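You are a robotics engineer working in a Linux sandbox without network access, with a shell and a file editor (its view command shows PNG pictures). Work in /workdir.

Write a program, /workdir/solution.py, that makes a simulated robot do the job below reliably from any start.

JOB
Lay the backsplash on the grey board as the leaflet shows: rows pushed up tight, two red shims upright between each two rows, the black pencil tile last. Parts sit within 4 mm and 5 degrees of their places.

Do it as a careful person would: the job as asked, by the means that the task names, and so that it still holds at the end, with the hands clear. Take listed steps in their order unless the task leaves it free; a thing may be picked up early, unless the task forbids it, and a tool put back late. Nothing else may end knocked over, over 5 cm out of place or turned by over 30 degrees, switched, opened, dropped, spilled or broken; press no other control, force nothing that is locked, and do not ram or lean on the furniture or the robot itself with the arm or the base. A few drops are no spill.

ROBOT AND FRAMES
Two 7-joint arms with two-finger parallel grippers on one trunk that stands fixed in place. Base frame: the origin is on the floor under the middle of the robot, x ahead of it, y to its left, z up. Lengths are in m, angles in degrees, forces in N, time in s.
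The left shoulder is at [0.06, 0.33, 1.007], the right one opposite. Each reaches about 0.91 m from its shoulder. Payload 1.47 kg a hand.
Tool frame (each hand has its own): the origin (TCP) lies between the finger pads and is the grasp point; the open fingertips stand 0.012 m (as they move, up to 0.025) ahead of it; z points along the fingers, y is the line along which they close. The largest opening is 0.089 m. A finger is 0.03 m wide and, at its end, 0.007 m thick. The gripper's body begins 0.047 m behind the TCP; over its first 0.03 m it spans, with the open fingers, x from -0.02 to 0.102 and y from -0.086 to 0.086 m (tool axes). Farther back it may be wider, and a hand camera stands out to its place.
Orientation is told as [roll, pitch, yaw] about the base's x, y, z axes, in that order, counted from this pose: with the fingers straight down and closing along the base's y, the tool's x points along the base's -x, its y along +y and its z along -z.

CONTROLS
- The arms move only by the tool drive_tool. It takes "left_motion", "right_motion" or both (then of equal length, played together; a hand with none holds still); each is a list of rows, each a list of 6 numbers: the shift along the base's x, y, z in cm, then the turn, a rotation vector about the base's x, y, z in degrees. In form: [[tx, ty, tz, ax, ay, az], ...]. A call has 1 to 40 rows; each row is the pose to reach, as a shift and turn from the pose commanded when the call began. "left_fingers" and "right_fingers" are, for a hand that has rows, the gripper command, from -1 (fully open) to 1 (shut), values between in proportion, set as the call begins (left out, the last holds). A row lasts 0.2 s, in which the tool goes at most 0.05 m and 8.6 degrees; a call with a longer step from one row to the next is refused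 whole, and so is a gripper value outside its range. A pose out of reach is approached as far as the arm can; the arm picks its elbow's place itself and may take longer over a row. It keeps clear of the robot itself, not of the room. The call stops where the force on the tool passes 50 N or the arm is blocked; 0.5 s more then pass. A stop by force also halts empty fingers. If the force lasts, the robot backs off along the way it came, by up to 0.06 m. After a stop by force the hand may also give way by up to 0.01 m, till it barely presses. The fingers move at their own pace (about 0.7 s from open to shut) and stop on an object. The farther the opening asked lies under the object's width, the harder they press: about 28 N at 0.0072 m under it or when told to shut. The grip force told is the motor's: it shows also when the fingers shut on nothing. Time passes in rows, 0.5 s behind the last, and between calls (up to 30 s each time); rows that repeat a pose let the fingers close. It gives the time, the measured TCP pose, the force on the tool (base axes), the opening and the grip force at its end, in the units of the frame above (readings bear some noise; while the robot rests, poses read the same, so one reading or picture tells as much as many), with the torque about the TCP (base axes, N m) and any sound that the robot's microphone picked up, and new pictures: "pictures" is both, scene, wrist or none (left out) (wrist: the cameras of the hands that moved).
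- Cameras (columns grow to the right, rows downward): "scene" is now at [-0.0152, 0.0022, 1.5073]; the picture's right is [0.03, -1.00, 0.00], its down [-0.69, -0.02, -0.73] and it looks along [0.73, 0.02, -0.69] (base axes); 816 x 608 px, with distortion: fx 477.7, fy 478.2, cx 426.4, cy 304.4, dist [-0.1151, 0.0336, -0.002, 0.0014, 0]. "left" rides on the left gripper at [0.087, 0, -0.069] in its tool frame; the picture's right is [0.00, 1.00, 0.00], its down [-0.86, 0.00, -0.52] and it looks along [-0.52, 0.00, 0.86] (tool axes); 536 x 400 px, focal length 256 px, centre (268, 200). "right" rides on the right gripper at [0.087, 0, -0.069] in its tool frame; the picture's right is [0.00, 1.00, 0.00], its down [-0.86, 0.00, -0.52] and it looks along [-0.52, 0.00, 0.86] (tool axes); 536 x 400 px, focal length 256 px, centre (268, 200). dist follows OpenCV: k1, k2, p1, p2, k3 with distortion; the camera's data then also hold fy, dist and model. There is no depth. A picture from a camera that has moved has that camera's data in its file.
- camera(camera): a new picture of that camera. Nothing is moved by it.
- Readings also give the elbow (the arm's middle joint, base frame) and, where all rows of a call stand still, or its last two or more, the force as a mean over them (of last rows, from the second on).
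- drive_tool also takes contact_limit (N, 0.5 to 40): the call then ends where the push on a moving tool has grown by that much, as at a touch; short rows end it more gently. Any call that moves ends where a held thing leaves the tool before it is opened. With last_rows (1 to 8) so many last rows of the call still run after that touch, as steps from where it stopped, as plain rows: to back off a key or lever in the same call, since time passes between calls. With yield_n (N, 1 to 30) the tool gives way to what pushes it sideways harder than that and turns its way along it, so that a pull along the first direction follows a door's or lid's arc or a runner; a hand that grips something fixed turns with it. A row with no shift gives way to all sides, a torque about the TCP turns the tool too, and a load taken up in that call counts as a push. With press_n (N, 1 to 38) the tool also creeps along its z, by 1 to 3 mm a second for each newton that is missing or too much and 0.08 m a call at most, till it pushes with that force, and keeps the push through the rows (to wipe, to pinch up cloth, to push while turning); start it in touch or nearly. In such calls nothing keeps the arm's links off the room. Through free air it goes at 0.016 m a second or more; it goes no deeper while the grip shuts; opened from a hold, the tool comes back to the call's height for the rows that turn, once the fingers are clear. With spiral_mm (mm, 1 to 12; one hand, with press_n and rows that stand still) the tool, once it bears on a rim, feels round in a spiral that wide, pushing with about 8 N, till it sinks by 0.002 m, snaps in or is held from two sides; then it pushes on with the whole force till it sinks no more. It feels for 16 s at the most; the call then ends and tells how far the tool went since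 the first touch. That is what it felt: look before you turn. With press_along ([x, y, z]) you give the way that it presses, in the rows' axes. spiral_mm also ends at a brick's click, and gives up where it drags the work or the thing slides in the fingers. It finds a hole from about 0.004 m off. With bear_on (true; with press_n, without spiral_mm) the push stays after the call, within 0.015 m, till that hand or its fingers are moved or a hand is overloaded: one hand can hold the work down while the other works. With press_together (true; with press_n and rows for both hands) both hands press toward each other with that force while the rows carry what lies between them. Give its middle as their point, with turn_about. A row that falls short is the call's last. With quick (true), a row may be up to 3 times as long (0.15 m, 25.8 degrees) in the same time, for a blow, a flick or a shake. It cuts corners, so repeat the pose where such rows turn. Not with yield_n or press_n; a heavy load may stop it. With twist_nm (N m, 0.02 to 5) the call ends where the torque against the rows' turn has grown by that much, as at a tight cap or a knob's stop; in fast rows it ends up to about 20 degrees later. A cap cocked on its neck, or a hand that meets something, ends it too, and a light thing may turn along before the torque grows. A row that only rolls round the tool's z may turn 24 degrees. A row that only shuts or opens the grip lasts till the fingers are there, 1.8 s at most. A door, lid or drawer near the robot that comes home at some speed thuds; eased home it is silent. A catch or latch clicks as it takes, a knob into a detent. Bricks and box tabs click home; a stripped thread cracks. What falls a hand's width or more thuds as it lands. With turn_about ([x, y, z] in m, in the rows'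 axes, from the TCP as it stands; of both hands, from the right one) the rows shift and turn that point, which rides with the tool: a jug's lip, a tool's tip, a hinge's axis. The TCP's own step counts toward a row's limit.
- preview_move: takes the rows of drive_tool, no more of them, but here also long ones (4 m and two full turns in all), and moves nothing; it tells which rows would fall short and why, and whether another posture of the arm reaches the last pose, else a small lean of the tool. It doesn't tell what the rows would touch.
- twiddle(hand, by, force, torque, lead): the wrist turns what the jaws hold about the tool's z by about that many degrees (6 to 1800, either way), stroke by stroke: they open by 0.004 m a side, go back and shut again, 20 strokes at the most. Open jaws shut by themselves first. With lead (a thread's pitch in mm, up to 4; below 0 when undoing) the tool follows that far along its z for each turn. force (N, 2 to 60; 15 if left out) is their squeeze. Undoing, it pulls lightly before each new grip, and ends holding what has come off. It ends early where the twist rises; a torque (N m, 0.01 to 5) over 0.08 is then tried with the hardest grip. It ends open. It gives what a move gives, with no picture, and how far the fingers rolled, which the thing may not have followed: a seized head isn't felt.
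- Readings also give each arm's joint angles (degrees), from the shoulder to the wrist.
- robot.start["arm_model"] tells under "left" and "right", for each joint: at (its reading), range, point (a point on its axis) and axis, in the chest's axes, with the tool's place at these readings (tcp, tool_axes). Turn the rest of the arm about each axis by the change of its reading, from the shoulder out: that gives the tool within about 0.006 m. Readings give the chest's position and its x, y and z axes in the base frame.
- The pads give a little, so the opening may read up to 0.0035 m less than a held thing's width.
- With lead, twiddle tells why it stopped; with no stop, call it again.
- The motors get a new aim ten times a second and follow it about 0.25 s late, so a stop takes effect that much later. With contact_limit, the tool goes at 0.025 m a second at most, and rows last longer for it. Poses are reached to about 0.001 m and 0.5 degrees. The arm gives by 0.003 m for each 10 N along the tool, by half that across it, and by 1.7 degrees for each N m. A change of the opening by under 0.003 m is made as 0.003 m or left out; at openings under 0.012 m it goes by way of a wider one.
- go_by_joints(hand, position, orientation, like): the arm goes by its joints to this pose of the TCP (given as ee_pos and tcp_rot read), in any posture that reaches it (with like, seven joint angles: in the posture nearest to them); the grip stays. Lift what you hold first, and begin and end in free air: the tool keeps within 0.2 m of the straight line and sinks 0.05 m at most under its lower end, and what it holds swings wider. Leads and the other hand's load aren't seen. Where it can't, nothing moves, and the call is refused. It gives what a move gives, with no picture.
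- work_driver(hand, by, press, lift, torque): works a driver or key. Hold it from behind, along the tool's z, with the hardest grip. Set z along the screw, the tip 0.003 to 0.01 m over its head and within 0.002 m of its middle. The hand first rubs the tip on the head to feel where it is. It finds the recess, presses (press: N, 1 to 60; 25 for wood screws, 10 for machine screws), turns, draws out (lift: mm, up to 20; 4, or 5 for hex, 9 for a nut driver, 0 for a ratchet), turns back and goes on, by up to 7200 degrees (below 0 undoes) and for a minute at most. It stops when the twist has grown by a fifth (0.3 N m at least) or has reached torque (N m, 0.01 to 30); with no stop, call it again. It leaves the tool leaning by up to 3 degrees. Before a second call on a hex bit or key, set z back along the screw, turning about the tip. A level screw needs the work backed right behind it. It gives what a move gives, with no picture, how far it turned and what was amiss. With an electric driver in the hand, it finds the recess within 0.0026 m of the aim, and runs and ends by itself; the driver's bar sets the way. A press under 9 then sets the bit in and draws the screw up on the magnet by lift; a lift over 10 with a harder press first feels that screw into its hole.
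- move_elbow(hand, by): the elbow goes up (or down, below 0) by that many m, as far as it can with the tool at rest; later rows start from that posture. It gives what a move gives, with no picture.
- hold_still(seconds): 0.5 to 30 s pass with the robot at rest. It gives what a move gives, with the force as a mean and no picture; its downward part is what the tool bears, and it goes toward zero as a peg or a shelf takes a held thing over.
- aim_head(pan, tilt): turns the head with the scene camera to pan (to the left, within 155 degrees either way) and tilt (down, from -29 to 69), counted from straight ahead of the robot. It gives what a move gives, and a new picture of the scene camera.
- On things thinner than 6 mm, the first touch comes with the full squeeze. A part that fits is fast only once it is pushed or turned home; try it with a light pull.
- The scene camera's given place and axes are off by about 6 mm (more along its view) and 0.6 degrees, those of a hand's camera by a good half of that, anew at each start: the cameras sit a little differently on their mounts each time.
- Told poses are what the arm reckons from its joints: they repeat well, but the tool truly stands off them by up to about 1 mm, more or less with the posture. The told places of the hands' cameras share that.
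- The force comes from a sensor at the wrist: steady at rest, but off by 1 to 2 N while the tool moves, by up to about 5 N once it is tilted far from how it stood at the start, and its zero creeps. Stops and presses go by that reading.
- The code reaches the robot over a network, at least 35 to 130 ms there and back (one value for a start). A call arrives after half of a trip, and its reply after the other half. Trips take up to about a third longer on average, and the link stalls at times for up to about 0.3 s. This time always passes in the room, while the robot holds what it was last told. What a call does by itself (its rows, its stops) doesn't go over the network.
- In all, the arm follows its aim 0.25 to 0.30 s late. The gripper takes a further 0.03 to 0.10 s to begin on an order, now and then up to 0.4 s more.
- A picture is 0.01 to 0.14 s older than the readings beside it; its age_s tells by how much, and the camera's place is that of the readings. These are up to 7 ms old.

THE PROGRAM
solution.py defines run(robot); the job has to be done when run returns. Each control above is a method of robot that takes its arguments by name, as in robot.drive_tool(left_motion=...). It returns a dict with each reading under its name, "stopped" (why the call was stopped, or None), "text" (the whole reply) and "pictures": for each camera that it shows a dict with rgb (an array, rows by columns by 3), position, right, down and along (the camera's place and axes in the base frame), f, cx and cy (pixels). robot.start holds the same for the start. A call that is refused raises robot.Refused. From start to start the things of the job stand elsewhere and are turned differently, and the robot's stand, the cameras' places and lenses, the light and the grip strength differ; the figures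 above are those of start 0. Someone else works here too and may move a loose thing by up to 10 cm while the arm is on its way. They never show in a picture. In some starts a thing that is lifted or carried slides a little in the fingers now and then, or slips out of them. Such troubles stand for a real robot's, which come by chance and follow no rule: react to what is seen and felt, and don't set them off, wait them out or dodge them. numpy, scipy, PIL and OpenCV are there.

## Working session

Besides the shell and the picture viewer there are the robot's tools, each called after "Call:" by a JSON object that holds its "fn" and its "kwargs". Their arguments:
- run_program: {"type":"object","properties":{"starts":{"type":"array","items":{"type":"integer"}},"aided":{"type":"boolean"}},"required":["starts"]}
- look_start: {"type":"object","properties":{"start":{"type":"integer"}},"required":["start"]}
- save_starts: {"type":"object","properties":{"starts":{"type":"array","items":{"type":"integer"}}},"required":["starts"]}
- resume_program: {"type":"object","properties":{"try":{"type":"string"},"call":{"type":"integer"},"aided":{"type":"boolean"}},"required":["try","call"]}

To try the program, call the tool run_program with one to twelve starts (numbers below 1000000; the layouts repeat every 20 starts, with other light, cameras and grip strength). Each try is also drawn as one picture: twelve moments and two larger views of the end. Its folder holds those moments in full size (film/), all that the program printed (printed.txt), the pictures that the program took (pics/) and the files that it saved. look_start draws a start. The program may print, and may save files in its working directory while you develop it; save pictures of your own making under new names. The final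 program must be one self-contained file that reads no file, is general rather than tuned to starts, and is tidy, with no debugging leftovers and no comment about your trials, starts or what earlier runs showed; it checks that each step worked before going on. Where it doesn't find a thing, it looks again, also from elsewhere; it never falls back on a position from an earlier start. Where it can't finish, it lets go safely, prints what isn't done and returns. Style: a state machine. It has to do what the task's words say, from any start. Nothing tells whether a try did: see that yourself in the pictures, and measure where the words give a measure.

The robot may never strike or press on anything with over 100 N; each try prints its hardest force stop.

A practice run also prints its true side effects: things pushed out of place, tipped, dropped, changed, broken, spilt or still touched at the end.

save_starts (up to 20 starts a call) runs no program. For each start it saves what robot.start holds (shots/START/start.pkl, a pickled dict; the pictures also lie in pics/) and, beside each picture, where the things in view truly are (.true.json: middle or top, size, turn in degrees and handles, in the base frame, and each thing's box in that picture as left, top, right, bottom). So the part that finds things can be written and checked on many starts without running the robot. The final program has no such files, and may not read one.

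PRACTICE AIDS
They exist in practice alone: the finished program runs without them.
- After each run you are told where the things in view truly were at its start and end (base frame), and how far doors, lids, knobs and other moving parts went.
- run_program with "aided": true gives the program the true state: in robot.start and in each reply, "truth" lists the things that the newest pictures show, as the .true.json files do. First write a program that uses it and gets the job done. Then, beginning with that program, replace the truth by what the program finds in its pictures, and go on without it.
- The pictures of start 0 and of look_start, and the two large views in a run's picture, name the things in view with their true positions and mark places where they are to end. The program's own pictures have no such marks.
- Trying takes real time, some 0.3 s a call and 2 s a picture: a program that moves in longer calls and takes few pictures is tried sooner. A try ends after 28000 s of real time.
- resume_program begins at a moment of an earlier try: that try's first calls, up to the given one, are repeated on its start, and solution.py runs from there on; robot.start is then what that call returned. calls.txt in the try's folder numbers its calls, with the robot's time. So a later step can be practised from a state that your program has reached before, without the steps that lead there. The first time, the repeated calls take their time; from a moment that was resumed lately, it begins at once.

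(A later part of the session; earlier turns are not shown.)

```bash
cd /workdir && cat src/a_model.py src/d_bench.py
```

```text
"""Lay the backsplash sample on the grey board with two arms.

The head camera finds the board and the parts.  Each hand camera is calibrated on the board's screws and then
measures every part before the grip and after the release.  A row is laid a finger's width from the one before it,
two shims go into that gap, and the row is pushed up tight and measured.  The pencil tile comes last.

A part that was moved or has slipped from the fingers is searched for and looked at from three sides.  If it lies
askew or in the way, it is first put down on a free spot of the table.  From there a fallen shim goes back into a
rack, and an upturned tile is turned over.

Lengths are in metres, angles in degrees.  Board coordinates: u runs away from the inner face of the near batten,
v to the left of the board's middle, h upward from the grey face.
"""
from collections import Counter, namedtuple
from dataclasses import dataclass, replace
from enum import Enum, auto
from itertools import cycle, product

import cv2
import numpy as np
from scipy.optimize import least_squares
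from scipy.spatial.transform import Rotation

# ---------------------------------------------------------------------------------------------------- the kit

# How a part's colour shows: the height down to which the sides have it, the doubt in that height, the radius of the
# upper edges, and the width of the bare rim around it.
Glaze = namedtuple("Glaze", "foot doubt radius rim")
# size: length, width, height.  turn: the angle after which the outline is the same again.
# depth: how far below the upper face the fingertips go.
Kind = namedtuple("Kind", "name colour size glaze turn depth", defaults=(180, 0.0075))

FULL, HALF = (0.105, 0.050, 0.010), (0.050, 0.050, 0.010)
GLAZES = {"white": Glaze(0.008, 0.003, 0.0025, 0.0),
          "green": Glaze(0.0055, 0.003, 0.0025, 0.0),
          "blue": Glaze(0.0055, 0.003, 0.0025, 0.0)}
WHITE, GREEN, BLUE = (Kind(f"{c} tile", c, FULL, glaze) for c, glaze in GLAZES.items())
WHITE_HALF, GREEN_HALF, BLUE_HALF = (Kind(f"{c} half tile", c, HALF, glaze, 90) for c, glaze in GLAZES.items())
PENCIL = Kind("pencil tile", "black", (0.269, 0.016, 0.016), Glaze(0.004, 0.004, 0.006, 0.001), depth=0.0125)
TILES = (WHITE, GREEN, BLUE, WHITE_HALF, GREEN_HALF, BLUE_HALF, PENCIL)
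UPTURNED = tuple(Kind("upturned tile", "bare", size, GLAZES["white"], turn) for size, turn in ((FULL, 180), (HALF, 90)))
BOARD = Kind("board", "grey", (0.275, 0.271, 0.011), Glaze(0.011, 0.0, 0.0, 0.0))

# A shim is shaped like a U and stands on its legs.  When it lies flat, its first axis points to the legs' ends.
SHIM = Kind("shim", "red", (0.026, 0.0044, 0.040), Glaze(0.0, 0.0, 0.0, 0.0), depth=0.018)
FLAT_SHIM = SHIM._replace(size=(0.040, 0.026, 0.0044), depth=0.0037)
EDGEWISE_SHIM = SHIM._replace(size=(0.0044, 0.040, 0.026), depth=0.0075)
TO_UPEND = (FLAT_SHIM, *UPTURNED)
CORNERS = np.array(list(product((-1, 1), repeat=3)))
SHIM_BLOCKS = np.array([CORNERS * (0.004, 0.0022, 0.020) + (-0.009, 0, 0),
                        CORNERS * (0.004, 0.0022, 0.020) + (0.009, 0, 0),
                        CORNERS * (0.013, 0.0022, 0.007) + (0, 0, 0.013)])

# The leaflet's rows, from the near batten on: each tile with the v of its middle.
ROWS = (((WHITE, 0.0825), (GREEN, -0.0275), (BLUE_HALF, -0.110)),
        ((GREEN_HALF, 0.110), (WHITE, 0.0275), (WHITE, -0.0825)),
        ((BLUE, 0.0825), (WHITE, -0.0275), (GREEN_HALF, -0.110)),
        ((WHITE_HALF, 0.110), (BLUE, 0.0275), (WHITE, -0.0825)))
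SHIM_V = 0.110
JOINT = SHIM.size[1]
PITCH = FULL[1] + JOINT

BOARD_HEIGHT = 0.751          # nominal; each hand feels for the true height
BATTEN_WIDTH, BATTEN_HEIGHT = 0.018, 0.008
SCREWS = np.array([(u, v, 0.0085) for u in (-0.009, 0.130, 0.2605) for v in (-0.1445, 0.1445)])
RACK, RACK_FLOOR, GROOVE = (0.030, 0.164, 0.014), 0.004, 0.005

UP = np.array([0.0, 0.0, 1.0])


def spin(angle, axis="z"):
    return Rotation.from_euler(axis, angle, degrees=True).as_matrix()


def wrap(angle, period):
    return (angle + period / 2) % period - period / 2


def lattice(first, second, third=0.0):
    """Points (first[i], second[j], third) as an array of rows and columns."""
    return np.stack(np.broadcast_arrays(np.asarray(first)[:, None], np.asarray(second)[None, :], third), -1)


@dataclass(eq=False)
class Frame:
    """A place and three axes (the columns of a matrix)."""
    origin: np.ndarray
    axes: np.ndarray

    def outward(self, local):
        return np.asarray(local) @ self.axes.T + self.origin

    def inward(self, points):
        return (np.asarray(points) - self.origin) @ self.axes

    @property
    def yaw(self):
        return np.degrees(np.arctan2(self.axes[1, 0], self.axes[0, 0]))


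@dataclass(eq=False)
class Part(Frame):
    """A part of the kit, with the origin in its middle; match tells how well the pictures bore it out."""
    kind: Kind
    match: float = 0.9

    @property
    def half(self):
        return np.array(self.kind.size) / 2

    @property
    def top(self):
        """The height of the highest corner."""
        return self.origin[2] + abs(self.axes[2]) @ self.half

    @property
    def footprint(self):
        """Points all over the part, a little above its underside."""
        along, across = np.linspace(-1, 1, 21) * self.half[0], np.linspace(-1, 1, 7) * self.half[1]
        return self.outward(lattice(along, across, 0.004 - self.half[2]))

    def distance(self, points):
        """Distance of points from the part's outline seen from above; negative inside."""
        flat = np.array(points, float)
        flat[..., 2] = self.origin[2]
        beyond = np.abs(self.inward(flat)[..., :2]) - self.half[:2]
        return np.linalg.norm(np.maximum(beyond, 0), axis=-1) + np.minimum(beyond.max(-1), 0)

    def resting_on(self, floor):
        """The same part, level on a floor."""
        return replace(self, origin=np.append(self.origin[:2], floor + self.half[2]), axes=spin(self.yaw))


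def as_it_lies(shim):
    """A shim in any attitude, described such that the fingers can take it from above by two edges that are level."""
    slopes = abs(shim.axes[2])
    if shim.axes[2, 2] > 0.9:
        return shim
    closing = 0 if slopes[0] < max(slopes[2], 0.2) else 2
    along, upward = sorted({0, 1, 2} - {closing}, key=lambda axis: slopes[axis])
    first, third = -shim.axes[:, along], shim.axes[:, upward] * np.sign(shim.axes[2, upward])
    size = tuple(SHIM.size[axis] for axis in (along, closing, upward))
    kind = FLAT_SHIM if size == FLAT_SHIM.size else SHIM._replace(size=size, depth=min(0.84 * size[2], 0.0075))
    return replace(shim, axes=np.column_stack([first, np.cross(third, first), third]), kind=kind)

# ------------------------------------------------------------------------------------------------------ bench

FINGER_GAP = 0.011            # a row is laid this far from the one before it, which leaves room for a finger
SHIM_PLAY = 0.0026            # a shim goes into a gap this much wider than itself, where it cannot topple
SPAN_U, SPAN_V = (-0.07, 0.36), (-0.62, 0.62)
LEAST_ROOM, AMPLE_ROOM = FINGER_THICKNESS + 0.0035, FINGER_THICKNESS + 0.011
# The corners of the hand camera and of the gripper's body, in the tool's frame.
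HAND_CORNERS = np.array([(x, sign * y, z) for sign in (-1, 1) for x, y, z in
                         ((0.105, 0.03, -0.045), (0.115, 0.03, -0.09), (0.02, 0.08, -0.047), (-0.02, 0.08, -0.047))])


@dataclass(eq=False)
class Slot:
    """A part's place in the pattern.  The part is first set down slack farther from the near batten."""
    kind: Kind
    row: int
    u: float
    v: float
    slack: float
    part: Part = None
    pushed_to: float = None
    checked: bool = False
    corrections: int = 0

    @property
    def at_end(self):
        return abs(self.v) + self.kind.size[0] / 2 > SHIM_V

    @property
    def backed(self):
        """Whether something stops the part when it is pushed: the batten, a shim or, for the pencil, the last row."""
        return self.row == 0 or self.at_end

    def fill(self, part, pushed_to=None):
        self.part, self.pushed_to, self.checked = part, pushed_to, False

    def __str__(self):
        return f"{self.kind.name} of row {self.row + 1} at {self.v * 1000:+.0f} mm"


def pattern():
    """The slots row by row, in the order of the work; the pencil tile makes a row of its own."""
    rows = []
    for row, tiles in enumerate(ROWS):
        near = row * PITCH
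        slots = [Slot(kind, row, near + FULL[1] / 2, v, FINGER_GAP - JOINT * (row > 0)) for kind, v in tiles]
        if row:
            slots += [Slot(SHIM, row, near - JOINT / 2, v, SHIM_PLAY / 2) for v in (SHIM_V, -SHIM_V)]
        rows.append(slots)
    far = len(ROWS) * PITCH - JOINT
    return rows + [[Slot(PENCIL, len(ROWS), far + PENCIL.size[1] / 2, 0.0, FINGER_GAP)]]


class Bench:
    """What is known of the bench: the board, the racks, the loose parts, the filled slots and the failed grips."""

    def __init__(self, board):
        self.board = board
        self.rows = pattern()
        self.slots = [slot for row in self.rows for slot in row]
        self.loose, self.racks, self.failed_grips, self.doubted = [], {}, [], []

    # -- what stands where

    @property
    def table(self):
        return self.board.origin[2] - BOARD.size[2]

    @property
    def parts(self):
        return self.loose + [slot.part for slot in self.slots if slot.part]

    def block(self, u, v, length, width, height):
        """A fixed thing that stands on the table."""
        middle = self.board.outward((u, v, height / 2 - BOARD.size[2]))
        return Part(middle, self.board.axes, Kind("fixture", None, (length, width, height), None))

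    @property
    def things(self):
        """The table, the board with its battens, the racks and the parts."""
        (length, width, height), wide = BOARD.size, BATTEN_WIDTH
        battens = [self.block((length - wide) / 2, sign * (width + wide) / 2, length + wide, wide,
                              height + BATTEN_HEIGHT) for sign in (-1, 1)]
        battens.append(self.block(-wide / 2, 0, wide, width, height + BATTEN_HEIGHT))
        flats = [self.block(0, 0, 2.0, 2.0, 0), self.block(length / 2, 0, length, width, height)]
        return flats + battens + list(self.racks.values()) + self.parts

    def floor(self, point):
        """The height of the highest thing under a point."""
        return max(thing.top for thing in self.things if thing.distance(point) < 0)

    def over_board(self, point):
        return self.block(BOARD.size[0] / 2, 0, *BOARD.size).distance(point) < 0

    def over_rack(self, point):
        return any(rack.distance(point) < 0 for rack in self.racks.values())

    def standing_shim(self, point):
        """A shim that stands along the rows at a point: in a rack, on the board or on the table."""
        floor = self.table + RACK_FLOOR * self.over_rack(point) + BOARD.size[2] * self.over_board(point)
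        return Part(point, spin(self.board.yaw + 90), SHIM).resting_on(floor)

    def vacancy(self, near):
        """A point on top of the rack on the side of another point where there is room for a shim, or None."""
        sign = np.sign(self.board.inward(near)[1])
        if sign not in self.racks:
            return None
        points = (self.racks[sign].outward((0, sign * way * (RACK[1] / 2 - 0.02), RACK[2] / 2)) for way in (-1, 0, 1))
        shims = [part for part in self.loose if part.kind.colour == "red" and self.over_rack(part.origin)]
        return next((point for point in points if all(shim.distance(point) > 0.035 for shim in shims)), None)

    def missing(self):
        """The kinds of which fewer parts are known than the pattern asks for."""
        short = Counter(slot.kind.name for slot in self.slots) - Counter(part.kind.name for part in self.parts)
        return [kind for kind in (*TILES, SHIM) if short[kind.name]]

    def strayed(self, part):
        """Whether a loose part has toppled or rests on another thing; a flat shim waits for room in the rack."""
        if part.kind in TILES or part.kind is FLAT_SHIM and self.vacancy(part.origin) is None:
            return part.top > self.table + part.kind.size[2] + 0.003
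        return part.kind is not SHIM or self.over_board(part.origin)

    def confirmed(self, part):
        """Take note of a doubt about a part; tells whether a search has just borne it out after the same doubt."""
        self.doubted.append(part.origin)
        return len(self.doubted) > 1 and np.linalg.norm(self.doubted[-2] - part.origin) < 0.008

    def admit(self, part):
        """Take note of a part that was found; if it lies all but in a place that is due, it counts as laid."""
        row = min(slot.row for slot in self.slots if not slot.part)
        slots = [slot for slot in self.rows[row] if not slot.part and slot.kind is part.kind and self.fits(slot, part)]
        if slots:
            self.place(slots[0], part)
        else:
            self.loose.append(part)

    def place(self, slot, part):
        """Take note of a part in its slot; a tile is yet to be pushed, unless a later row stands behind it."""
        slot.fill(part, None if slot.kind is SHIM or self.open_behind(slot) else 0.0)

    # -- the pattern

    def target(self, slot, off_u=0.0, off_v=0.0):
        """The slot's part as it is to lie, or off that place by some amount."""
        return Part(self.board.outward((slot.u + off_u, slot.v + off_v, slot.kind.size[2] / 2)),
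                    spin(self.board.yaw + 90), slot.kind)

    def error(self, slot, part=None):
        """How far a part, or else the slot's own, is from the slot's place: along u, along v and in yaw."""
        part = part or slot.part
        u, v, _ = self.board.inward(part.origin)
        return u - slot.u, v - slot.v, wrap(part.yaw - self.board.yaw - 90, slot.kind.turn)

    def residue(self, slot):
        """The error of a laid part, less what a push is still to remove and what its lane shows to be mismeasured."""
        u, v, yaw = self.error(slot)
        low, high = self.lane(slot)
        v = np.clip(v, min(low - slot.v, 0), max(high - slot.v, 0))
        return np.array([0, v, 0] if slot.pushed_to is None else [u - slot.pushed_to, v, yaw])

    def in_place(self, slot, tolerance):
        """Whether a laid part is within tolerance; the tiles fix the yaw of a shim, so its lean is what counts."""
        u, v, angle = self.error(slot)
        if slot.kind is SHIM:
            angle = np.degrees(np.arccos(min(slot.part.axes[2, 2], 1)))
        return bool(np.all(np.abs([u, v, angle]) <= tolerance))

    def fits(self, slot, part):
        """Whether a part lies on the board so near a slot's place that a push or a shift brings it there."""
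        u, v, yaw = self.error(slot, part)
        least = -0.006 if slot.kind is SHIM else 2 * self.aim(slot) - SHIM_PLAY
        return least < u < 0.015 and abs(v) < 0.01 and abs(yaw) < 6 and part.top < self.target(slot).top + 0.002

    def aim(self, slot):
        """How far short of its place a tile is to be pushed for now: it leaves a gap until its shim is in."""
        waiting = any(other.kind is SHIM and not other.part and abs(other.v - slot.v) < slot.kind.size[0] / 2
                      for other in self.rows[slot.row])
        return SHIM_PLAY if waiting else 0.0

    def open_behind(self, slot):
        return not any(other.part for other in self.slots if other.row > slot.row)

    def lane(self, slot):
        """The range of v within which a slot's tile fits between the battens and its laid neighbours."""
        low, high = -BOARD.size[1] / 2, BOARD.size[1] / 2
        for other in self.rows[slot.row]:
            if other.part and other is not slot and other.kind is not SHIM and slot.kind is not SHIM:
                v = self.board.inward(other.part.origin)[1]
                if other.v > slot.v:
                    high = min(high, v - other.part.half[0])
                else:
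                    low = max(low, v + other.part.half[0])
        return low + slot.kind.size[0] / 2, high - slot.kind.size[0] / 2

    # -- room for the hand

    def clearance(self, points, apart_from=None):
        """Distances, seen from above, of some points from all that rises above them; fingers thicken farther up."""
        distances = [np.ones(points.shape[:-1])]
        for thing in self.things:
            rise = thing.top - points[..., 2]
            if thing is not apart_from and rise.max() > 0.002:
                bulge = np.interp(rise, (0.0076, 0.008, 0.036, 0.045), (0, 0.007, 0.007, 0.016))
                distances.append(np.where(rise > 0.002, thing.distance(points) - bulge, 1))
        return np.min(distances, 0)

    def room(self, part, tips):
        """The free width beside a part, on its worse side, for fingertips that go down to a frame."""
        if any(np.linalg.norm(tips.origin - failed.origin) < 0.006 and abs(tips.axes[:, 1] @ failed.axes[:, 1]) > 0.98
               for failed in self.failed_grips):
            return 0.0
        along, widths = np.linspace(-1, 1, 13) * (FINGER_WIDTH / 2 + 0.002), np.arange(0, AMPLE_ROOM, 0.0005)
        sides = np.array([lattice(along, sign * (part.half[1] + widths)) for sign in (-1, 1)])
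        free = self.clearance(tips.outward(sides), part).min((0, 1)) > 0
        return AMPLE_ROOM if free.all() else widths[free.argmin()]

    def hand_is_clear(self, pose):
        """Whether the hand stays above all things, and in front of the leaflet, which leans back behind the board."""
        corners = frame_of(pose).outward(HAND_CORNERS)
        u, v, h = self.board.inward(corners).T
        if np.any((u > 0.335 + 0.6 * h) & (abs(v) < 0.27)):
            return False
        return h.min() > SHIM.size[2] + 0.005 or self.clearance(corners - 0.005 * UP).min() > 0

    def free_spots(self, kind, yaw, sign, span_v):
        """A part laid at spots on one side of the table: first those with ample room, and of these the nearest."""
        us, vs = np.arange(kind.size[0] / 2 - 0.01, 0.201, 0.015), sign * np.arange(*span_v, 0.015)
        spots = [Part(point, spin(yaw), kind).resting_on(self.table)
                 for point in self.board.outward(lattice(us, vs)).reshape(-1, 3)]
        rooms = self.clearance(np.array([spot.footprint for spot in spots])).min((1, 2))
        ways = np.linalg.norm([spot.origin - self.board.outward((0.13, 0, 0)) for spot in spots], axis=1)
        return [spots[k] for k in np.argsort(ways / 50 - np.minimum(rooms, 0.035))]
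```

```bash
cd /workdir && cat src/c_arm.py src/z_dev.py; cat ev.sh seg.sh
```

```text
# ------------------------------------------------------------------------------------------------------- arms
# A pose is (x, y, z, heading, tilt, roll).  The heading points from the fingers to the hand camera.  The tilt leans
# the hand away from that side, about the line along which the fingers close, and the roll leans it along that line.

WIDEST = 0.0889
FINGER_WIDTH, FINGER_THICKNESS = 0.031, 0.007
SHORTEST_STRETCH, EASY_STRETCH, LONGEST_STRETCH = 0.15, 0.615, 0.651          # from the shoulder to the wrist


class Setback(Exception):
    """A step went otherwise than planned; the job looks at the bench anew."""


def pose_at(point, heading, tilt=0.0, roll=0.0):
    return np.append(point, (heading, tilt, roll))


def shifted(pose, by):
    return pose + pose_at(by, 0)


def raised(pose, by):
    return shifted(pose, by * UP)


def at_height(pose, z):
    return raised(pose, z - pose[2])


def tool_frame(position, orientation):
    return Frame(np.array(position, float),
                 Rotation.from_euler("xyz", orientation, degrees=True).as_matrix() * (-1, 1, -1))


def frame_of(pose):
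    return tool_frame(pose[:3], (pose[5], pose[4], pose[3] + 180))


def pose_of(tool):
    roll, tilt, yaw = Rotation.from_matrix(tool.axes * (-1, 1, -1)).as_euler("xyz", degrees=True)
    return pose_at(tool.origin, wrap(yaw - 180, 360), tilt, roll)


def fingertip(opening):
    """How far the fingertips stand ahead of the grasp point."""
    return np.interp(opening, (0, 0.004, 0.018, 0.031, 0.05, 0.067, 0.089),
                     (0.0245, 0.0251, 0.0257, 0.0251, 0.0231, 0.0198, 0.0127))


def hang(opening, tilt):
    """How far the lowest corner of the fingers lies under the grasp point."""
    return fingertip(opening) * np.cos(np.radians(tilt)) + FINGER_WIDTH / 2 * abs(np.sin(np.radians(tilt)))


def pose_on(tips, opening, tilt):
    """The pose that has the lowest corner of the fingers in the plane of a frame, heading along its first axis."""
    return pose_of(Frame(tips.outward(hang(opening, tilt) * UP), tips.axes @ frame_of(pose_at(UP, 0, tilt)).axes))


class Arm:
    """One arm with its gripper and camera.  It keeps track of the pose that the motors were last told."""

    def __init__(self, robot, side):
        self.robot, self.side = robot, side
        self.sign = 1 if side == "left" else -1
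        self.shoulder = np.array([0.06, 0.33 * self.sign, 1.007])
        self.rest_pose = pose_at((0.30, 0.42 * self.sign, 1.02), 0)
        self.reply = robot.start
        self.pose = self.told = self.grey = None
        self.mount = np.zeros(6)

    def reading(self, name):
        return np.array(self.reply[f"{self.side}_{name}"], float)

    @property
    def tool(self):
        return tool_frame(self.reading("ee_pos"), self.reading("tcp_rot"))

    @property
    def opening(self):
        return float(self.reading("grip_width"))

    @property
    def drift(self):
        """How far the shoulder's joints are off their middles; they drift as the arm picks its elbow's place."""
        return abs(self.reading("joint angles")[[0, 2]]).max()

    def holds(self, width):
        """Whether the shut fingers have stopped on a thing of this width."""
        return abs(self.opening - width + 0.0005) < 0.0025

    def handy(self, heading):
        """Of a heading and its opposite, the one that suits the wrist."""
        return wrap(heading + 20 * self.sign, 180) - 20 * self.sign

    def stretch(self, pose):
        """The distance from the shoulder to the wrist joint at a pose."""
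        axis = frame_of(pose).axes[:, 2]
        flange = pose[:3] - 0.247 * axis - self.shoulder
        across = flange - (flange @ axis) * axis
        return np.linalg.norm(flange - 0.076 * across / np.linalg.norm(across))

    def home(self):
        """Go by the joints to the resting pose, with the elbow up and the wrist in the middle of its range."""
        self.reply = self.robot.go_by_joints(hand=self.side, position=self.rest_pose[:3].tolist(),
                                             orientation=[0, 0, 180], like=[-20, -45, 0, 145, 0, 80, -20])
        self.pose, self.told = self.rest_pose, frame_of(self.rest_pose)
        self.arrived()

    def arrived(self):
        """Whether the tool is at the pose that it was told; if not, the record goes on from where it is."""
        aim, tool = frame_of(self.pose), self.tool
        if np.linalg.norm(tool.origin - aim.origin) < 0.008 and abs(tool.axes - aim.axes).max() < 0.07:
            return True
        self.pose, self.told = pose_of(tool), tool
        return False

    def rest(self):
        """Leave the bench free for the other arm and for the head camera, and undo a drift of the posture."""
        if not np.allclose(self.pose, self.rest_pose):
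            self.glide(at_height(self.pose, max(self.pose[2], 0.85)), self.rest_pose)
            if self.drift > 40:
                self.home()

    def drive(self, poses, opening=None, look=False, **options):
        """Play one row for each pose; tells why the arm was stopped, if it was."""
        if opening is not None:
            options[f"{self.side}_fingers"] = float(np.clip(1 - 2 * opening / WIDEST, -1, 1))
        while poses:
            count = 1
            while count < min(len(poses), 40) and abs(poses[count][3] - self.pose[3]) < 150:
                count += 1
            batch, poses = poses[:count], poses[count:]
            options[f"{self.side}_motion"] = [
                np.append((tool.origin - self.told.origin) * 100,
                          Rotation.from_matrix(tool.axes @ self.told.axes.T).as_rotvec(degrees=True)).tolist()
                for tool in map(frame_of, batch)]
            self.reply = self.robot.drive_tool(pictures="wrist" if look and not poses else "none", **options)
            self.follow(batch, bearing="press_n" in options)
            stopped, arrived = self.reply["stopped"], self.arrived()
            if "left the tool" in (stopped or ""):
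                raise Setback(f"a part slipped from the {self.side} hand")
            if stopped:
                return stopped
            if not arrived:
                raise Setback(f"the {self.side} arm fell short of its aim")
        return None

    def follow(self, batch, bearing):
        """Bring the record of the told pose up to date after a call."""
        tool, self.pose, path = self.tool, batch[-1], np.array([self.pose] + batch)
        if self.reply["stopped"]:
            path = np.concatenate([np.linspace(a, b, 20) for a, b in zip(path, path[1:])])
            misses = wrap(path - pose_of(tool), 360) * np.repeat((1, 0.002), 3)
            self.pose = path[np.linalg.norm(misses, axis=1).argmin()]
        self.told = frame_of(self.pose)
        if not bearing and np.linalg.norm(self.reading("ft_force")) < 3.5:
            error = tool.origin - self.told.origin
            self.told = Frame(self.told.origin + error * np.where(abs(error) > 0.0015, 1, 0.2), self.told.axes)
            if Rotation.from_matrix(tool.axes @ self.told.axes.T).magnitude() > np.radians(0.9):
                self.told.axes = tool.axes

    def glide(self, *waypoints, opening=None, look=False):
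        """Move through free air, easing in and out of each waypoint."""
        poses, start = [], self.pose
        for goal in waypoints:
            change = goal - start
            count = int(np.ceil(max(np.linalg.norm(change[:3]) / 0.028, np.linalg.norm(change[3:]) / 5.2)))
            shares = np.linspace(0, 1, count + (count == 1) + 1)[1:]
            poses += [start + change * s * s * (3 - 2 * s) for s in shares]
            start = goal
        stopped = self.drive(poses + [start], opening, look)
        if stopped:
            raise Setback(f"the {self.side} arm was stopped: {stopped}")
        return self.view() if look else None

    def creep(self, *waypoints, step=0.001, **options):
        """Move slowly along straight lines; tells why the arm was stopped, if it was."""
        poses, start = [], self.pose
        for goal in waypoints:
            change = goal - start
            count = int(np.ceil(max(np.linalg.norm(change[:3]) / step, np.linalg.norm(change[3:]) / 0.7, 1)))
            poses += list(np.linspace(start, goal, count + 1)[1:])
            start = goal
        return self.drive(poses, **options)

    def feel(self, *waypoints, step=0.001, limit=3.0):
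        """Creep until something is touched; tells whether it was."""
        return bool(self.creep(*waypoints, step=step, contact_limit=limit))

    def set_fingers(self, opening):
        self.drive([self.pose] * 4, opening)

    def view(self):
        """The hand camera's picture in the last reply, with the fingers masked."""
        gap, tip = self.opening / 2 - 0.001, fingertip(self.opening)
        blocks = ((0.0165, 0.0135, -0.03, tip + 0.001), (0.020, 0.024, -0.04, -0.008), (0.020, 0.035, -0.05, -0.028))
        hidden = [self.tool.outward([(x, sign * y, z) for x in (-half, half) for y in (gap, gap + thick) for z in zs])
                  for sign in (-1, 1) for half, thick, *zs in blocks]
        return View(self.reply["pictures"][self.side], self.mount, self.grey, hidden)



# ================================================================================== development logging only
import time as _time, traceback as _tb
np.set_printoptions(precision=4, suppress=True, linewidth=200)
_LOG = open("log.txt", "w")
def _p(*a):
    _LOG.write(" ".join(map(str, a)) + "\n"); _LOG.flush()
_J = []
def _pp(part):
    b = _J[0].bench.board
    e = Rotation.from_matrix(b.axes.T @ part.axes).as_euler("xyz", degrees=True)
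    return "%s uvh %s rpy %s m%.2f" % (part.kind.name, (b.inward(part.origin) * 1000).round(1), e.round(1), part.match)
class _Robot:
    def __init__(s, r):
        s._r = r; s.start = r.start; s.Refused = r.Refused; s.n = 0; s.t = 0; s.truth = []
    def __getattr__(s, name):
        f = getattr(s._r, name)
        def g(**k):
            s.n += 1
            r = f(**k); s.t = r.get("t", s.t)
            side = k.get("hand") or ("left" if "left_motion" in k else "right" if "right_motion" in k else None)
            if side:
                b = _J[0].bench.board if _J[0].bench else Frame(np.zeros(3), np.eye(3))
                _p("   #%d t%.1f %s %s n%d uvh%s rot%s F%s w%.4f j%s %s %s" % (
                    s.n, s.t, name[:5], side[0], len(k.get(side + "_motion", [])), (b.inward(r[side + "_ee_pos"]) * 1000).round(1),
                    np.array(r[side + "_tcp_rot"]).round(1), np.array(r[side + "_ft_force"]).round(1), r[side + "_grip_width"],
                    np.array(r[side + "_joint angles"]).round().astype(int),
                    " ".join("%s=%s" % (a, k[a]) for a in ("contact_limit", "press_n") if a in k) + (" PIC" if r.get("pictures") else ""), (r["stopped"] or "").replace("the force on the tool changed by as much as was asked","TOUCH").split("; the commanded")[0][:150]))
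            else:
                _p("   #%d %s" % (s.n, name))
            if r.get("pictures") and r.get("truth"):
                s.truth = r["truth"]["things"] if isinstance(r["truth"], dict) else r["truth"]
                if side and _J[0].bench:
                    for t in s.truth:
                        if np.linalg.norm(np.array(t["centre"][:2]) - r[side + "_ee_pos"][:2]) < 0.035:
                            _p("        TRUE", t["name"], (b.inward(t["centre"]) * 1000).round(1), t["yaw"], "tilt", t["tilt"])
            return r
        return g
import pickle as _pk
_REC = {"views": {}, "fits": []}
_vinit, _refine = View.__init__, refine
def _vi(self, picture, mount=np.zeros(6), grey=None, hidden=()):
    _vinit(self, picture, mount, grey, hidden)
    self.n = _J[0].robot.n
    _REC["views"][self.n] = dict(pos=np.array(picture["position"]), mount=mount, grey=grey, hidden=hidden, truth=_J[0].robot.truth)
View.__init__ = _vi
def refine(views, part, freedom=FLAT, reach=0.008, above=-np.inf):
    r = _refine(views, part, freedom, reach, above)
    _REC["fits"].append(dict(views=[v.n for v in views], origin=part.origin, axes=part.axes, kind=part.kind.name, freedom=freedom, reach=reach, above=above, out=(r.origin, r.axes, r.match), state=_J[0].now))
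    return r
def _truth():
    b = _J[0].bench.board
    return "; ".join("%s %s y%.0f t%.1f" % (t["name"], (b.inward(t["centre"]) * 1000).round(1), t["yaw"], t["tilt"]) for t in _J[0].robot.truth
                     if _J[0]._near is not None and np.linalg.norm(np.array(t["centre"][:2]) - _J[0]._near[:2]) < 0.045)
def _wrap_state(name):
    f = getattr(Job, name)
    def g(self):
        t0 = _time.process_time(); self.now = name
        _p("%s [%s]" % (name.upper(), self.slot))
        try:
            r = f(self)
        except (Setback, self.robot.Refused) as e:
            _p("  SETBACK", e); _EV.append("%d:%s:%s" % (self.robot.n, name, str(e)[:60])); raise
        if name == "calibrate":
            _p("  board", self.bench.board.origin, self.bench.board.yaw, [a.mount * 1000 for a in self.arms], self.head_mount * 1000)
        if name == "survey":
            for p in self.bench.loose: _p("  loose", _pp(p))
        if name == "approach": _p("  seen", _pp(self.part), self.plan and (self.plan.arm.side, self.plan.pose[3:].round(1), self.plan.room))
        if name in ("inspect", "push") and self.slot.part: _p("  laid", _pp(self.slot.part), "err", (np.array(self.bench.error(self.slot)) * (1000, 1000, 1)).round(1))
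        if name == "check":
            for s in self.bench.slots:
                if s.part: _p("  check", _pp(s.part), "err", (np.array(self.bench.error(s)) * (1000, 1000, 1)).round(1))
        if name in ("free", "shift", "centre", "park", "stand_up", "turn_over") or name == "seek" and r is State.SURVEY: _EV.append("%d:%s" % (self.robot.n, name.upper()))
        dt = _time.process_time() - t0
        if dt > 1.5: _p("  cpu %.1f" % dt)
        return r
    setattr(Job, name, g)
_EV = []
for _s in State:
    if _s is not State.DONE: _wrap_state(_s.name.lower())
_examine = Job.examine
def _ex(self, point, kinds):
    n0 = self.robot.n; known = [(p.origin, p.axes, p.kind.name, p.kind.size) for p in self.bench.parts]
    r = _examine(self, point, kinds); self._near = r.origin if r else point
    _REC.setdefault("examined", []).append(dict(views=[n for n in _REC["views"] if n > n0], point=point, kinds=[k.name for k in kinds], known=known,
        racks={k: (p.origin, p.axes) for k, p in self.bench.racks.items()}, out=r and (r.origin, r.axes, r.kind.name, r.kind.size, r.match)))
    _p("  examined", (self.bench.board.inward(point) * 1000).round(), "->", r and (_pp(r), r.kind.size), "| TRUE", _truth())
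    return r
Job.examine = _ex
# test of the recoveries: open the fingers at a random point of some carries
_DROP = dict(DROPS)
_bring = Job.bring
def _br(self, *waypoints):
    arm, kind = self.arm, self.held.kind
    if self.now == "carry" and self._dropped.get(self.slot, 0) < _DROP.get("times", 1) and self._rng.random() < _DROP.get(kind.colour, _DROP.get("tile", 0)):
        self._dropped[self.slot] = self._dropped.get(self.slot, 0) + 1
        z = max(waypoints[-1][2], arm.pose[2] + 0.04); path = [at_height(p, z) for p in (arm.pose, *waypoints)]
        s = np.cumsum([0] + [np.linalg.norm((b - a)[:3]) + 1e-6 for a, b in zip(path, path[1:])])
        at = lambda d: np.array([np.interp(d, s, c) for c in np.array(path).T])
        d = s[-1] * self._rng.uniform(-0.1, 1.05); d = min(max(d, 0), s[-1])
        arm.glide(*[p for p, k in zip(path, s) if k < d], at(d))
        step = min(0.02, 6 / (1e-6 + max(np.linalg.norm((at(d + 0.001 * k + 0.001) - at(d + 0.001 * k))[3:]) for k in range(60)) / 0.001))
        arm.drive([at(d + step * k) for k in (1, 2, 3)], opening=arm.opening + 0.02)
        raise Setback("TEST drop of " + kind.name)
    return _bring(self, *waypoints)
Job.bring = _br
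_survey = Job.survey
def _sv(self):
    global TO_UPEND
    r = _survey(self)
    if not hasattr(self, "_flipped"):
        self._flipped = True
        for p in self.bench.loose:
            if p.kind in TILES[3 * ("halves" in _DROP):6] and self._rng.random() < _DROP.get("flip", 0):
                p.kind = p.kind._replace(name="flip me"); TO_UPEND += (p.kind,)
    return r
Job.survey = _sv
def run(robot):
    r = _Robot(robot); j = Job(r); _J.append(j)
    j._dropped = {}; j._rng = np.random.default_rng(int(np.sum(robot.start["pictures"]["scene"]["rgb"], dtype=np.int64)))
    import builtins
    globals()["print"] = lambda *a: None if str(a[0]).startswith("Setback") else builtins.print(*a)
    try:
        j.run()
    except Exception:
        _p(_tb.format_exc()); print(_tb.format_exc())
    if j.bench: _REC["board"] = (j.bench.board.origin, j.bench.board.axes)
    _pk.dump(_REC, open("rec.pkl", "wb"))
    _p("EVENTS", " | ".join(_EV))
    print("calls", r.n, "t", r.t, "setbacks", j.setbacks)
#!/bin/bash
for d in /workdir/runs/$(printf %03d $1)_*; do echo "== ${d##*start}: $(tail -1 $d/log.txt | sed 's/EVENTS//; s/carry:TEST drop of/drop/g; s/the //g; s/ tile//g; s/a part slipped from \(left\|right\) hand/SLIP/g' | tr '|' '\n' | awk '{k=$0; sub(/^ *[0-9]+:/,"",k); c[k]++; if (c[k]<=4) printf "%s|", $0; else if (c[k]==5) printf " (more%s)|", k}' | sed 's/ | */|/g' | cut -c1-900)"; done
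#!/bin/bash
# seg.sh RUN START FROM TO [all]
cd /workdir; ./lv.sh $1 $2; a=$(grep -n "#$3 " /tmp/l.txt | head -1 | cut -d: -f1); b=$(grep -n "#$4 " /tmp/l.txt | head -1| cut -d: -f1); [ -z "$b" ] && b='$'
if [ -n "$5" ]; then sed -n "${a},${b}p" /tmp/l.txt; else sed -n "${a},${b}p" /tmp/l.txt | grep -v "^ #.* n[0-9]* .*w0.0[0-9]* $"; fi | grep -v "^CHOOSE" | grep -v "^ check .* tile" | grep -v "^CHECK" | sed 's/\[None\]//; s/uvh//' | cut -c1-200
```

Call:
{"fn": "run_program", "kwargs": {"starts": [1,3,4,5], "aided": true}}

```text
start 1: the program ran to its end; ended at 679 s after 306 calls; force stops 0; side effects: none; picture: runs/020_start1/film.png
truly, at the start (base frame, m): white tile middle [0.34, 0.329, 0.745], turned -8.0 degrees; green tile middle [0.321, -0.181, 0.745], turned 0.0 degrees; blue half tile middle [0.417, -0.204, 0.745], turned -88.0 degrees; green half tile middle [0.46, 0.49, 0.745], turned -2.0 degrees; white tile middle [0.483, 0.413, 0.745], turned -2.0 degrees; white tile middle [0.36, 0.538, 0.745], turned 19.0 degrees; tile shim middle [0.615, 0.462, 0.764], turned -90.0 degrees; tile shim middle [0.615, -0.118, 0.764], turned -90.0 degrees; blue tile middle [0.516, -0.289, 0.745], turned 11.0 degrees; white tile middle [0.323, 0.41, 0.745], turned 6.0 degrees; green half tile middle [0.512, -0.203, 0.745], turned 159.0 degrees; tile shim middle [0.615, 0.4, 0.764], turned -90.0 degrees; tile shim middle [0.615, -0.18, 0.764], turned -90.0 degrees; white half tile middle [0.546, 0.509, 0.745], turned 4.0 degrees; blue tile middle [0.332, -0.292, 0.745], turned 11.0 degrees; white tile middle [0.496, 0.321, 0.745], turned 14.0 degrees
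truly, at the end (base frame, m): white tile middle [0.375, 0.309, 0.745], turned -7.0 degrees; green tile middle [0.346, 0.085, 0.756], turned 90.0 degrees; blue half tile middle [0.345, -0.001, 0.756], turned 0.0 degrees; green half tile middle [0.399, 0.219, 0.756], turned -90.0 degrees; white tile middle [0.402, 0.027, 0.756], turned -90.0 degrees; white tile middle [0.36, 0.538, 0.745], turned 19.0 degrees; tile shim middle [0.615, 0.462, 0.764], turned -90.0 degrees; tile shim middle [0.615, -0.117, 0.764], turned -90.0 degrees; blue tile middle [0.516, -0.289, 0.745], turned 11.0 degrees; white tile middle [0.407, 0.137, 0.756], turned -90.0 degrees; green half tile middle [0.512, -0.203, 0.745], turned 159.0 degrees; tile shim middle [0.615, 0.4, 0.764], turned -90.0 degrees; tile shim middle [0.615, -0.18, 0.764], turned -90.0 degrees; white half tile middle [0.546, 0.509, 0.745], turned 4.0 degrees; blue tile middle [0.332, -0.292, 0.745], turned 11.0 degrees; white tile middle [0.345, 0.192, 0.756], turned -90.0 degrees
Not done: the shim of row 2 at -110 mm is missing; the blue tile of row 3 at +82 mm is missing; the white tile of row 3 at -28 mm is missing; the green half tile of row 3 at -110 mm is missing; the shim of row 3 at +110 mm is missing; the shim of row 3 at -110 mm is missing; the white half tile of row 4 at +110 mm is missing; the blue tile of row 4 at +28 mm is missing; the white tile of row 4 at -82 mm is missing; the shim of row 4 at +110 mm is missing; the shim of row 4 at -110 mm is missing; the pencil tile of row 5 at +0 mm is missing; the white tile of row 2 at +28 mm is off its place.
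calls 306 t 679.1 setbacks 32

start 3: the program ran to its end; ended at 1707 s after 660 calls; force stops 0; side effects: none; picture: runs/020_start3/film.png
truly, at the start (base frame, m): white tile middle [0.439, 0.129, 0.745], turned 6.0 degrees; green tile middle [0.455, -0.395, 0.745], turned -2.0 degrees; blue half tile middle [0.563, -0.415, 0.745], turned -19.0 degrees; green half tile middle [0.552, 0.335, 0.745], turned -19.0 degrees; white tile middle [0.582, 0.21, 0.745], turned 14.0 degrees; white tile middle [0.434, 0.315, 0.745], turned 16.0 degrees; tile shim middle [0.715, 0.262, 0.764], turned -90.0 degrees; tile shim middle [0.715, -0.318, 0.764], turned -90.0 degrees; blue tile middle [0.574, -0.517, 0.745], turned -4.0 degrees; white tile middle [0.431, 0.216, 0.745], turned -2.0 degrees; green half tile middle [0.635, -0.415, 0.745], turned -2.0 degrees; tile shim middle [0.715, 0.2, 0.764], turned -90.0 degrees; tile shim middle [0.715, -0.38, 0.764], turned -90.0 degrees; white half tile middle [0.633, 0.291, 0.745], turned 4.0 degrees; blue tile middle [0.438, -0.484, 0.745], turned 7.0 degrees; white tile middle [0.571, 0.097, 0.745], turned 8.0 degrees
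truly, at the end (base frame, m): white tile middle [0.445, -0.008, 0.756], turned -90.0 degrees; green tile middle [0.445, -0.118, 0.756], turned 90.0 degrees; blue half tile middle [0.445, -0.2, 0.756], turned 90.0 degrees; green half tile middle [0.499, 0.018, 0.756], turned -90.0 degrees; white tile middle [0.498, -0.063, 0.756], turned -90.0 degrees; white tile middle [0.553, -0.118, 0.756], turned -91.0 degrees; tile shim middle [0.581, 0.019, 0.771], turned 90.0 degrees; tile shim middle [0.472, -0.201, 0.771], turned -90.0 degrees; blue tile middle [0.607, -0.061, 0.756], turned 90.0 degrees; white tile middle [0.499, -0.173, 0.756], turned -90.0 degrees; green half tile middle [0.553, -0.2, 0.756], turned 90.0 degrees; tile shim middle [0.526, 0.018, 0.771], turned 90.0 degrees; tile shim middle [0.526, -0.2, 0.771], turned -90.0 degrees; white half tile middle [0.608, 0.019, 0.756], turned -90.0 degrees; blue tile middle [0.553, -0.01, 0.756], turned 90.0 degrees; white tile middle [0.608, -0.173, 0.756], turned -90.0 degrees
The backsplash is laid.
calls 660 t 1706.9 setbacks 8

start 4: the program ran to its end; ended at 944 s after 430 calls; force stops 0; side effects: none; picture: runs/020_start4/film.png
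truly, at the start (base frame, m): white tile middle [0.351, 0.124, 0.745], turned -2.0 degrees; green tile middle [0.347, -0.367, 0.745], turned -21.0 degrees; blue half tile middle [0.47, -0.372, 0.745], turned 5.0 degrees; green half tile middle [0.446, 0.294, 0.745], turned 20.0 degrees; white tile middle [0.499, 0.203, 0.745], turned 2.0 degrees; white tile middle [0.328, 0.315, 0.745], turned -16.0 degrees; tile shim middle [0.615, 0.262, 0.764], turned -90.0 degrees; tile shim middle [0.615, -0.318, 0.764], turned -90.0 degrees; blue tile middle [0.519, -0.504, 0.745], turned 2.0 degrees; white tile middle [0.34, 0.21, 0.745], turned -3.0 degrees; green half tile middle [0.545, -0.422, 0.745], turned -17.0 degrees; tile shim middle [0.615, 0.2, 0.764], turned -90.0 degrees; tile shim middle [0.615, -0.38, 0.764], turned -90.0 degrees; white half tile middle [0.526, 0.282, 0.745], turned 6.0 degrees; blue tile middle [0.372, -0.474, 0.745], turned -8.0 degrees; white tile middle [0.517, 0.095, 0.745], turned 2.0 degrees
truly, at the end (base frame, m): white tile middle [0.345, -0.008, 0.756], turned -90.0 degrees; green tile middle [0.345, -0.118, 0.756], turned 90.0 degrees; blue half tile middle [0.345, -0.2, 0.756], turned 180.0 degrees; green half tile middle [0.401, 0.02, 0.756], turned -90.0 degrees; white tile middle [0.399, -0.172, 0.756], turned -90.0 degrees; white tile middle [0.328, 0.315, 0.745], turned -16.0 degrees; tile shim middle [0.615, 0.262, 0.764], turned -90.0 degrees; tile shim middle [0.372, -0.2, 0.771], turned 90.0 degrees; blue tile middle [0.519, -0.504, 0.745], turned 2.0 degrees; white tile middle [0.405, -0.065, 0.756], turned -90.0 degrees; green half tile middle [0.545, -0.422, 0.745], turned -17.0 degrees; tile shim middle [0.615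, 0.2, 0.764], turned -90.0 degrees; tile shim middle [0.615, -0.38, 0.764], turned -90.0 degrees; white half tile middle [0.526, 0.282, 0.745], turned 6.0 degrees; blue tile middle [0.372, -0.474, 0.745], turned -8.0 degrees; white tile middle [0.517, 0.095, 0.745], turned 2.0 degrees
Not done: the shim of row 2 at +110 mm is missing; the blue tile of row 3 at +82 mm is missing; the white tile of row 3 at -28 mm is missing; the green half tile of row 3 at -110 mm is missing; the shim of row 3 at +110 mm is missing; the shim of row 3 at -110 mm is missing; the white half tile of row 4 at +110 mm is missing; the blue tile of row 4 at +28 mm is missing; the white tile of row 4 at -82 mm is missing; the shim of row 4 at +110 mm is missing; the shim of row 4 at -110 mm is missing; the pencil tile of row 5 at +0 mm is missing; the white tile of row 2 at +28 mm is off its place.
calls 430 t 944.0 setbacks 32

start 5: the program ran to its end; ended at 1833 s after 733 calls; force stops 0; side effects: none; picture: runs/020_start5/film.png
truly, at the start (base frame, m): white tile middle [0.484, 0.155, 0.745], turned -3.0 degrees; green tile middle [0.497, -0.327, 0.745], turned 153.0 degrees; blue half tile middle [0.609, -0.29, 0.745], turned 3.0 degrees; green half tile middle [0.614, 0.336, 0.745], turned -5.0 degrees; white tile middle [0.63, 0.255, 0.745], turned 12.0 degrees; white tile middle [0.508, 0.388, 0.745], turned -14.0 degrees; tile shim middle [0.765, 0.312, 0.764], turned -90.0 degrees; tile shim middle [0.765, -0.268, 0.764], turned -90.0 degrees; blue tile middle [0.661, -0.45, 0.745], turned -12.0 degrees; white tile middle [0.498, 0.264, 0.745], turned 5.0 degrees; green half tile middle [0.68, -0.359, 0.745], turned -1.0 degrees; tile shim middle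 [0.765, 0.25, 0.764], turned -90.0 degrees; tile shim middle [0.765, -0.33, 0.764], turned -90.0 degrees; white half tile middle [0.688, 0.354, 0.745], turned -7.0 degrees; blue tile middle [0.521, -0.468, 0.745], turned 19.0 degrees; white tile middle [0.646, 0.163, 0.745], turned 0.0 degrees
truly, at the end (base frame, m): white tile middle [0.658, -0.123, 0.756], turned -90.0 degrees; green tile middle [0.495, -0.066, 0.756], turned -90.0 degrees; blue half tile middle [0.495, -0.15, 0.756], turned 90.0 degrees; green half tile middle [0.549, 0.07, 0.756], turned 0.0 degrees; white tile middle [0.548, -0.015, 0.756], turned -90.0 degrees; white tile middle [0.602, -0.069, 0.756], turned -90.0 degrees; tile shim middle [0.576, 0.069, 0.771], turned 90.0 degrees; tile shim middle [0.576, -0.151, 0.771], turned -90.0 degrees; blue tile middle [0.603, 0.042, 0.756], turned 90.0 degrees; white tile middle [0.549, -0.123, 0.756], turned -90.0 degrees; green half tile middle [0.603, -0.149, 0.756], turned 90.0 degrees; tile shim middle [0.522, 0.069, 0.771], turned 90.0 degrees; tile shim middle [0.522, -0.151, 0.771], turned -90.0 degrees; white half tile middle [0.658, 0.068, 0.756], turned -90.0 degrees; blue tile middle [0.657, -0.011, 0.756], turned 90.0 degrees; white tile middle [0.495, 0.04, 0.756], turned -90.0 degrees
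Not done: the shim of row 2 at +110 mm is off its place; the shim of row 3 at -110 mm is off its place.
calls 733 t 1832.5 setbacks 11
```

```bash
cd /workdir; ./ev.sh 20
```

```text
== 1:  35:grip:fingers met something beside white|137:drop shim|158:drop shim|173:PARK|183:SHIFT|191:grip:fingers missed shim|208:PARK|223:STAND_UP|224:check:right arm fell short of its aim|227:check:right arm fell short of its aim|230:check:right arm fell short of its aim|233:check:right arm fell short of its aim|(morecheck:right arm fell short of its aim )| 306:finish:it found no way there; nothing moved|
== 3:  79:grip:fingers missed green half|141:drop shim|148:FREE|157:PARK|167:PARK|182:STAND_UP|210:drop shim|225:PARK|236:STAND_UP|318:drop shim|336:PARK|355:STAND_UP|381:drop shim|393:FREE|(morePARK )| 414:STAND_UP|460:FREE|(moredrop shim )| (moreSTAND_UP )| 536:SHIFT|585:stand_up:right arm fell short of its aim|
== 4:  28:PARK|41:TURN_OVER|51:PARK|64:TURN_OVER|74:park:SLIP|85:grip:fingers missed upturned|101:PARK|114:TURN_OVER|134:PARK|147:TURN_OVER|184:SHIFT|267:drop shim|(morePARK )| 294:STAND_UP|320:drop shim|347:STAND_UP|348:check:left arm fell short of its aim|351:check:left arm fell short of its aim|354:check:left arm fell short of its aim|357:check:left arm fell short of its aim|(morecheck:left arm fell short of its aim )| 430:finish:it found no way there; nothing moved|
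== 5:  27:PARK|34:turn_over:left arm was stopped: stopped in row 3 (left hand): |52:PARK|58:turn_over:left arm was stopped: stopped in row 23 (left hand):|96:grip:fingers met something beside green|152:SHIFT|193:drop shim|208:PARK|222:PARK|253:stand_up:right arm fell short of its aim|286:drop shim|374:drop shim|(morePARK )| 415:STAND_UP|443:drop shim|455:park:SLIP|483:STAND_UP|(moredrop shim )| 589:SHIFT|676:STAND_UP|710:FREE|
```

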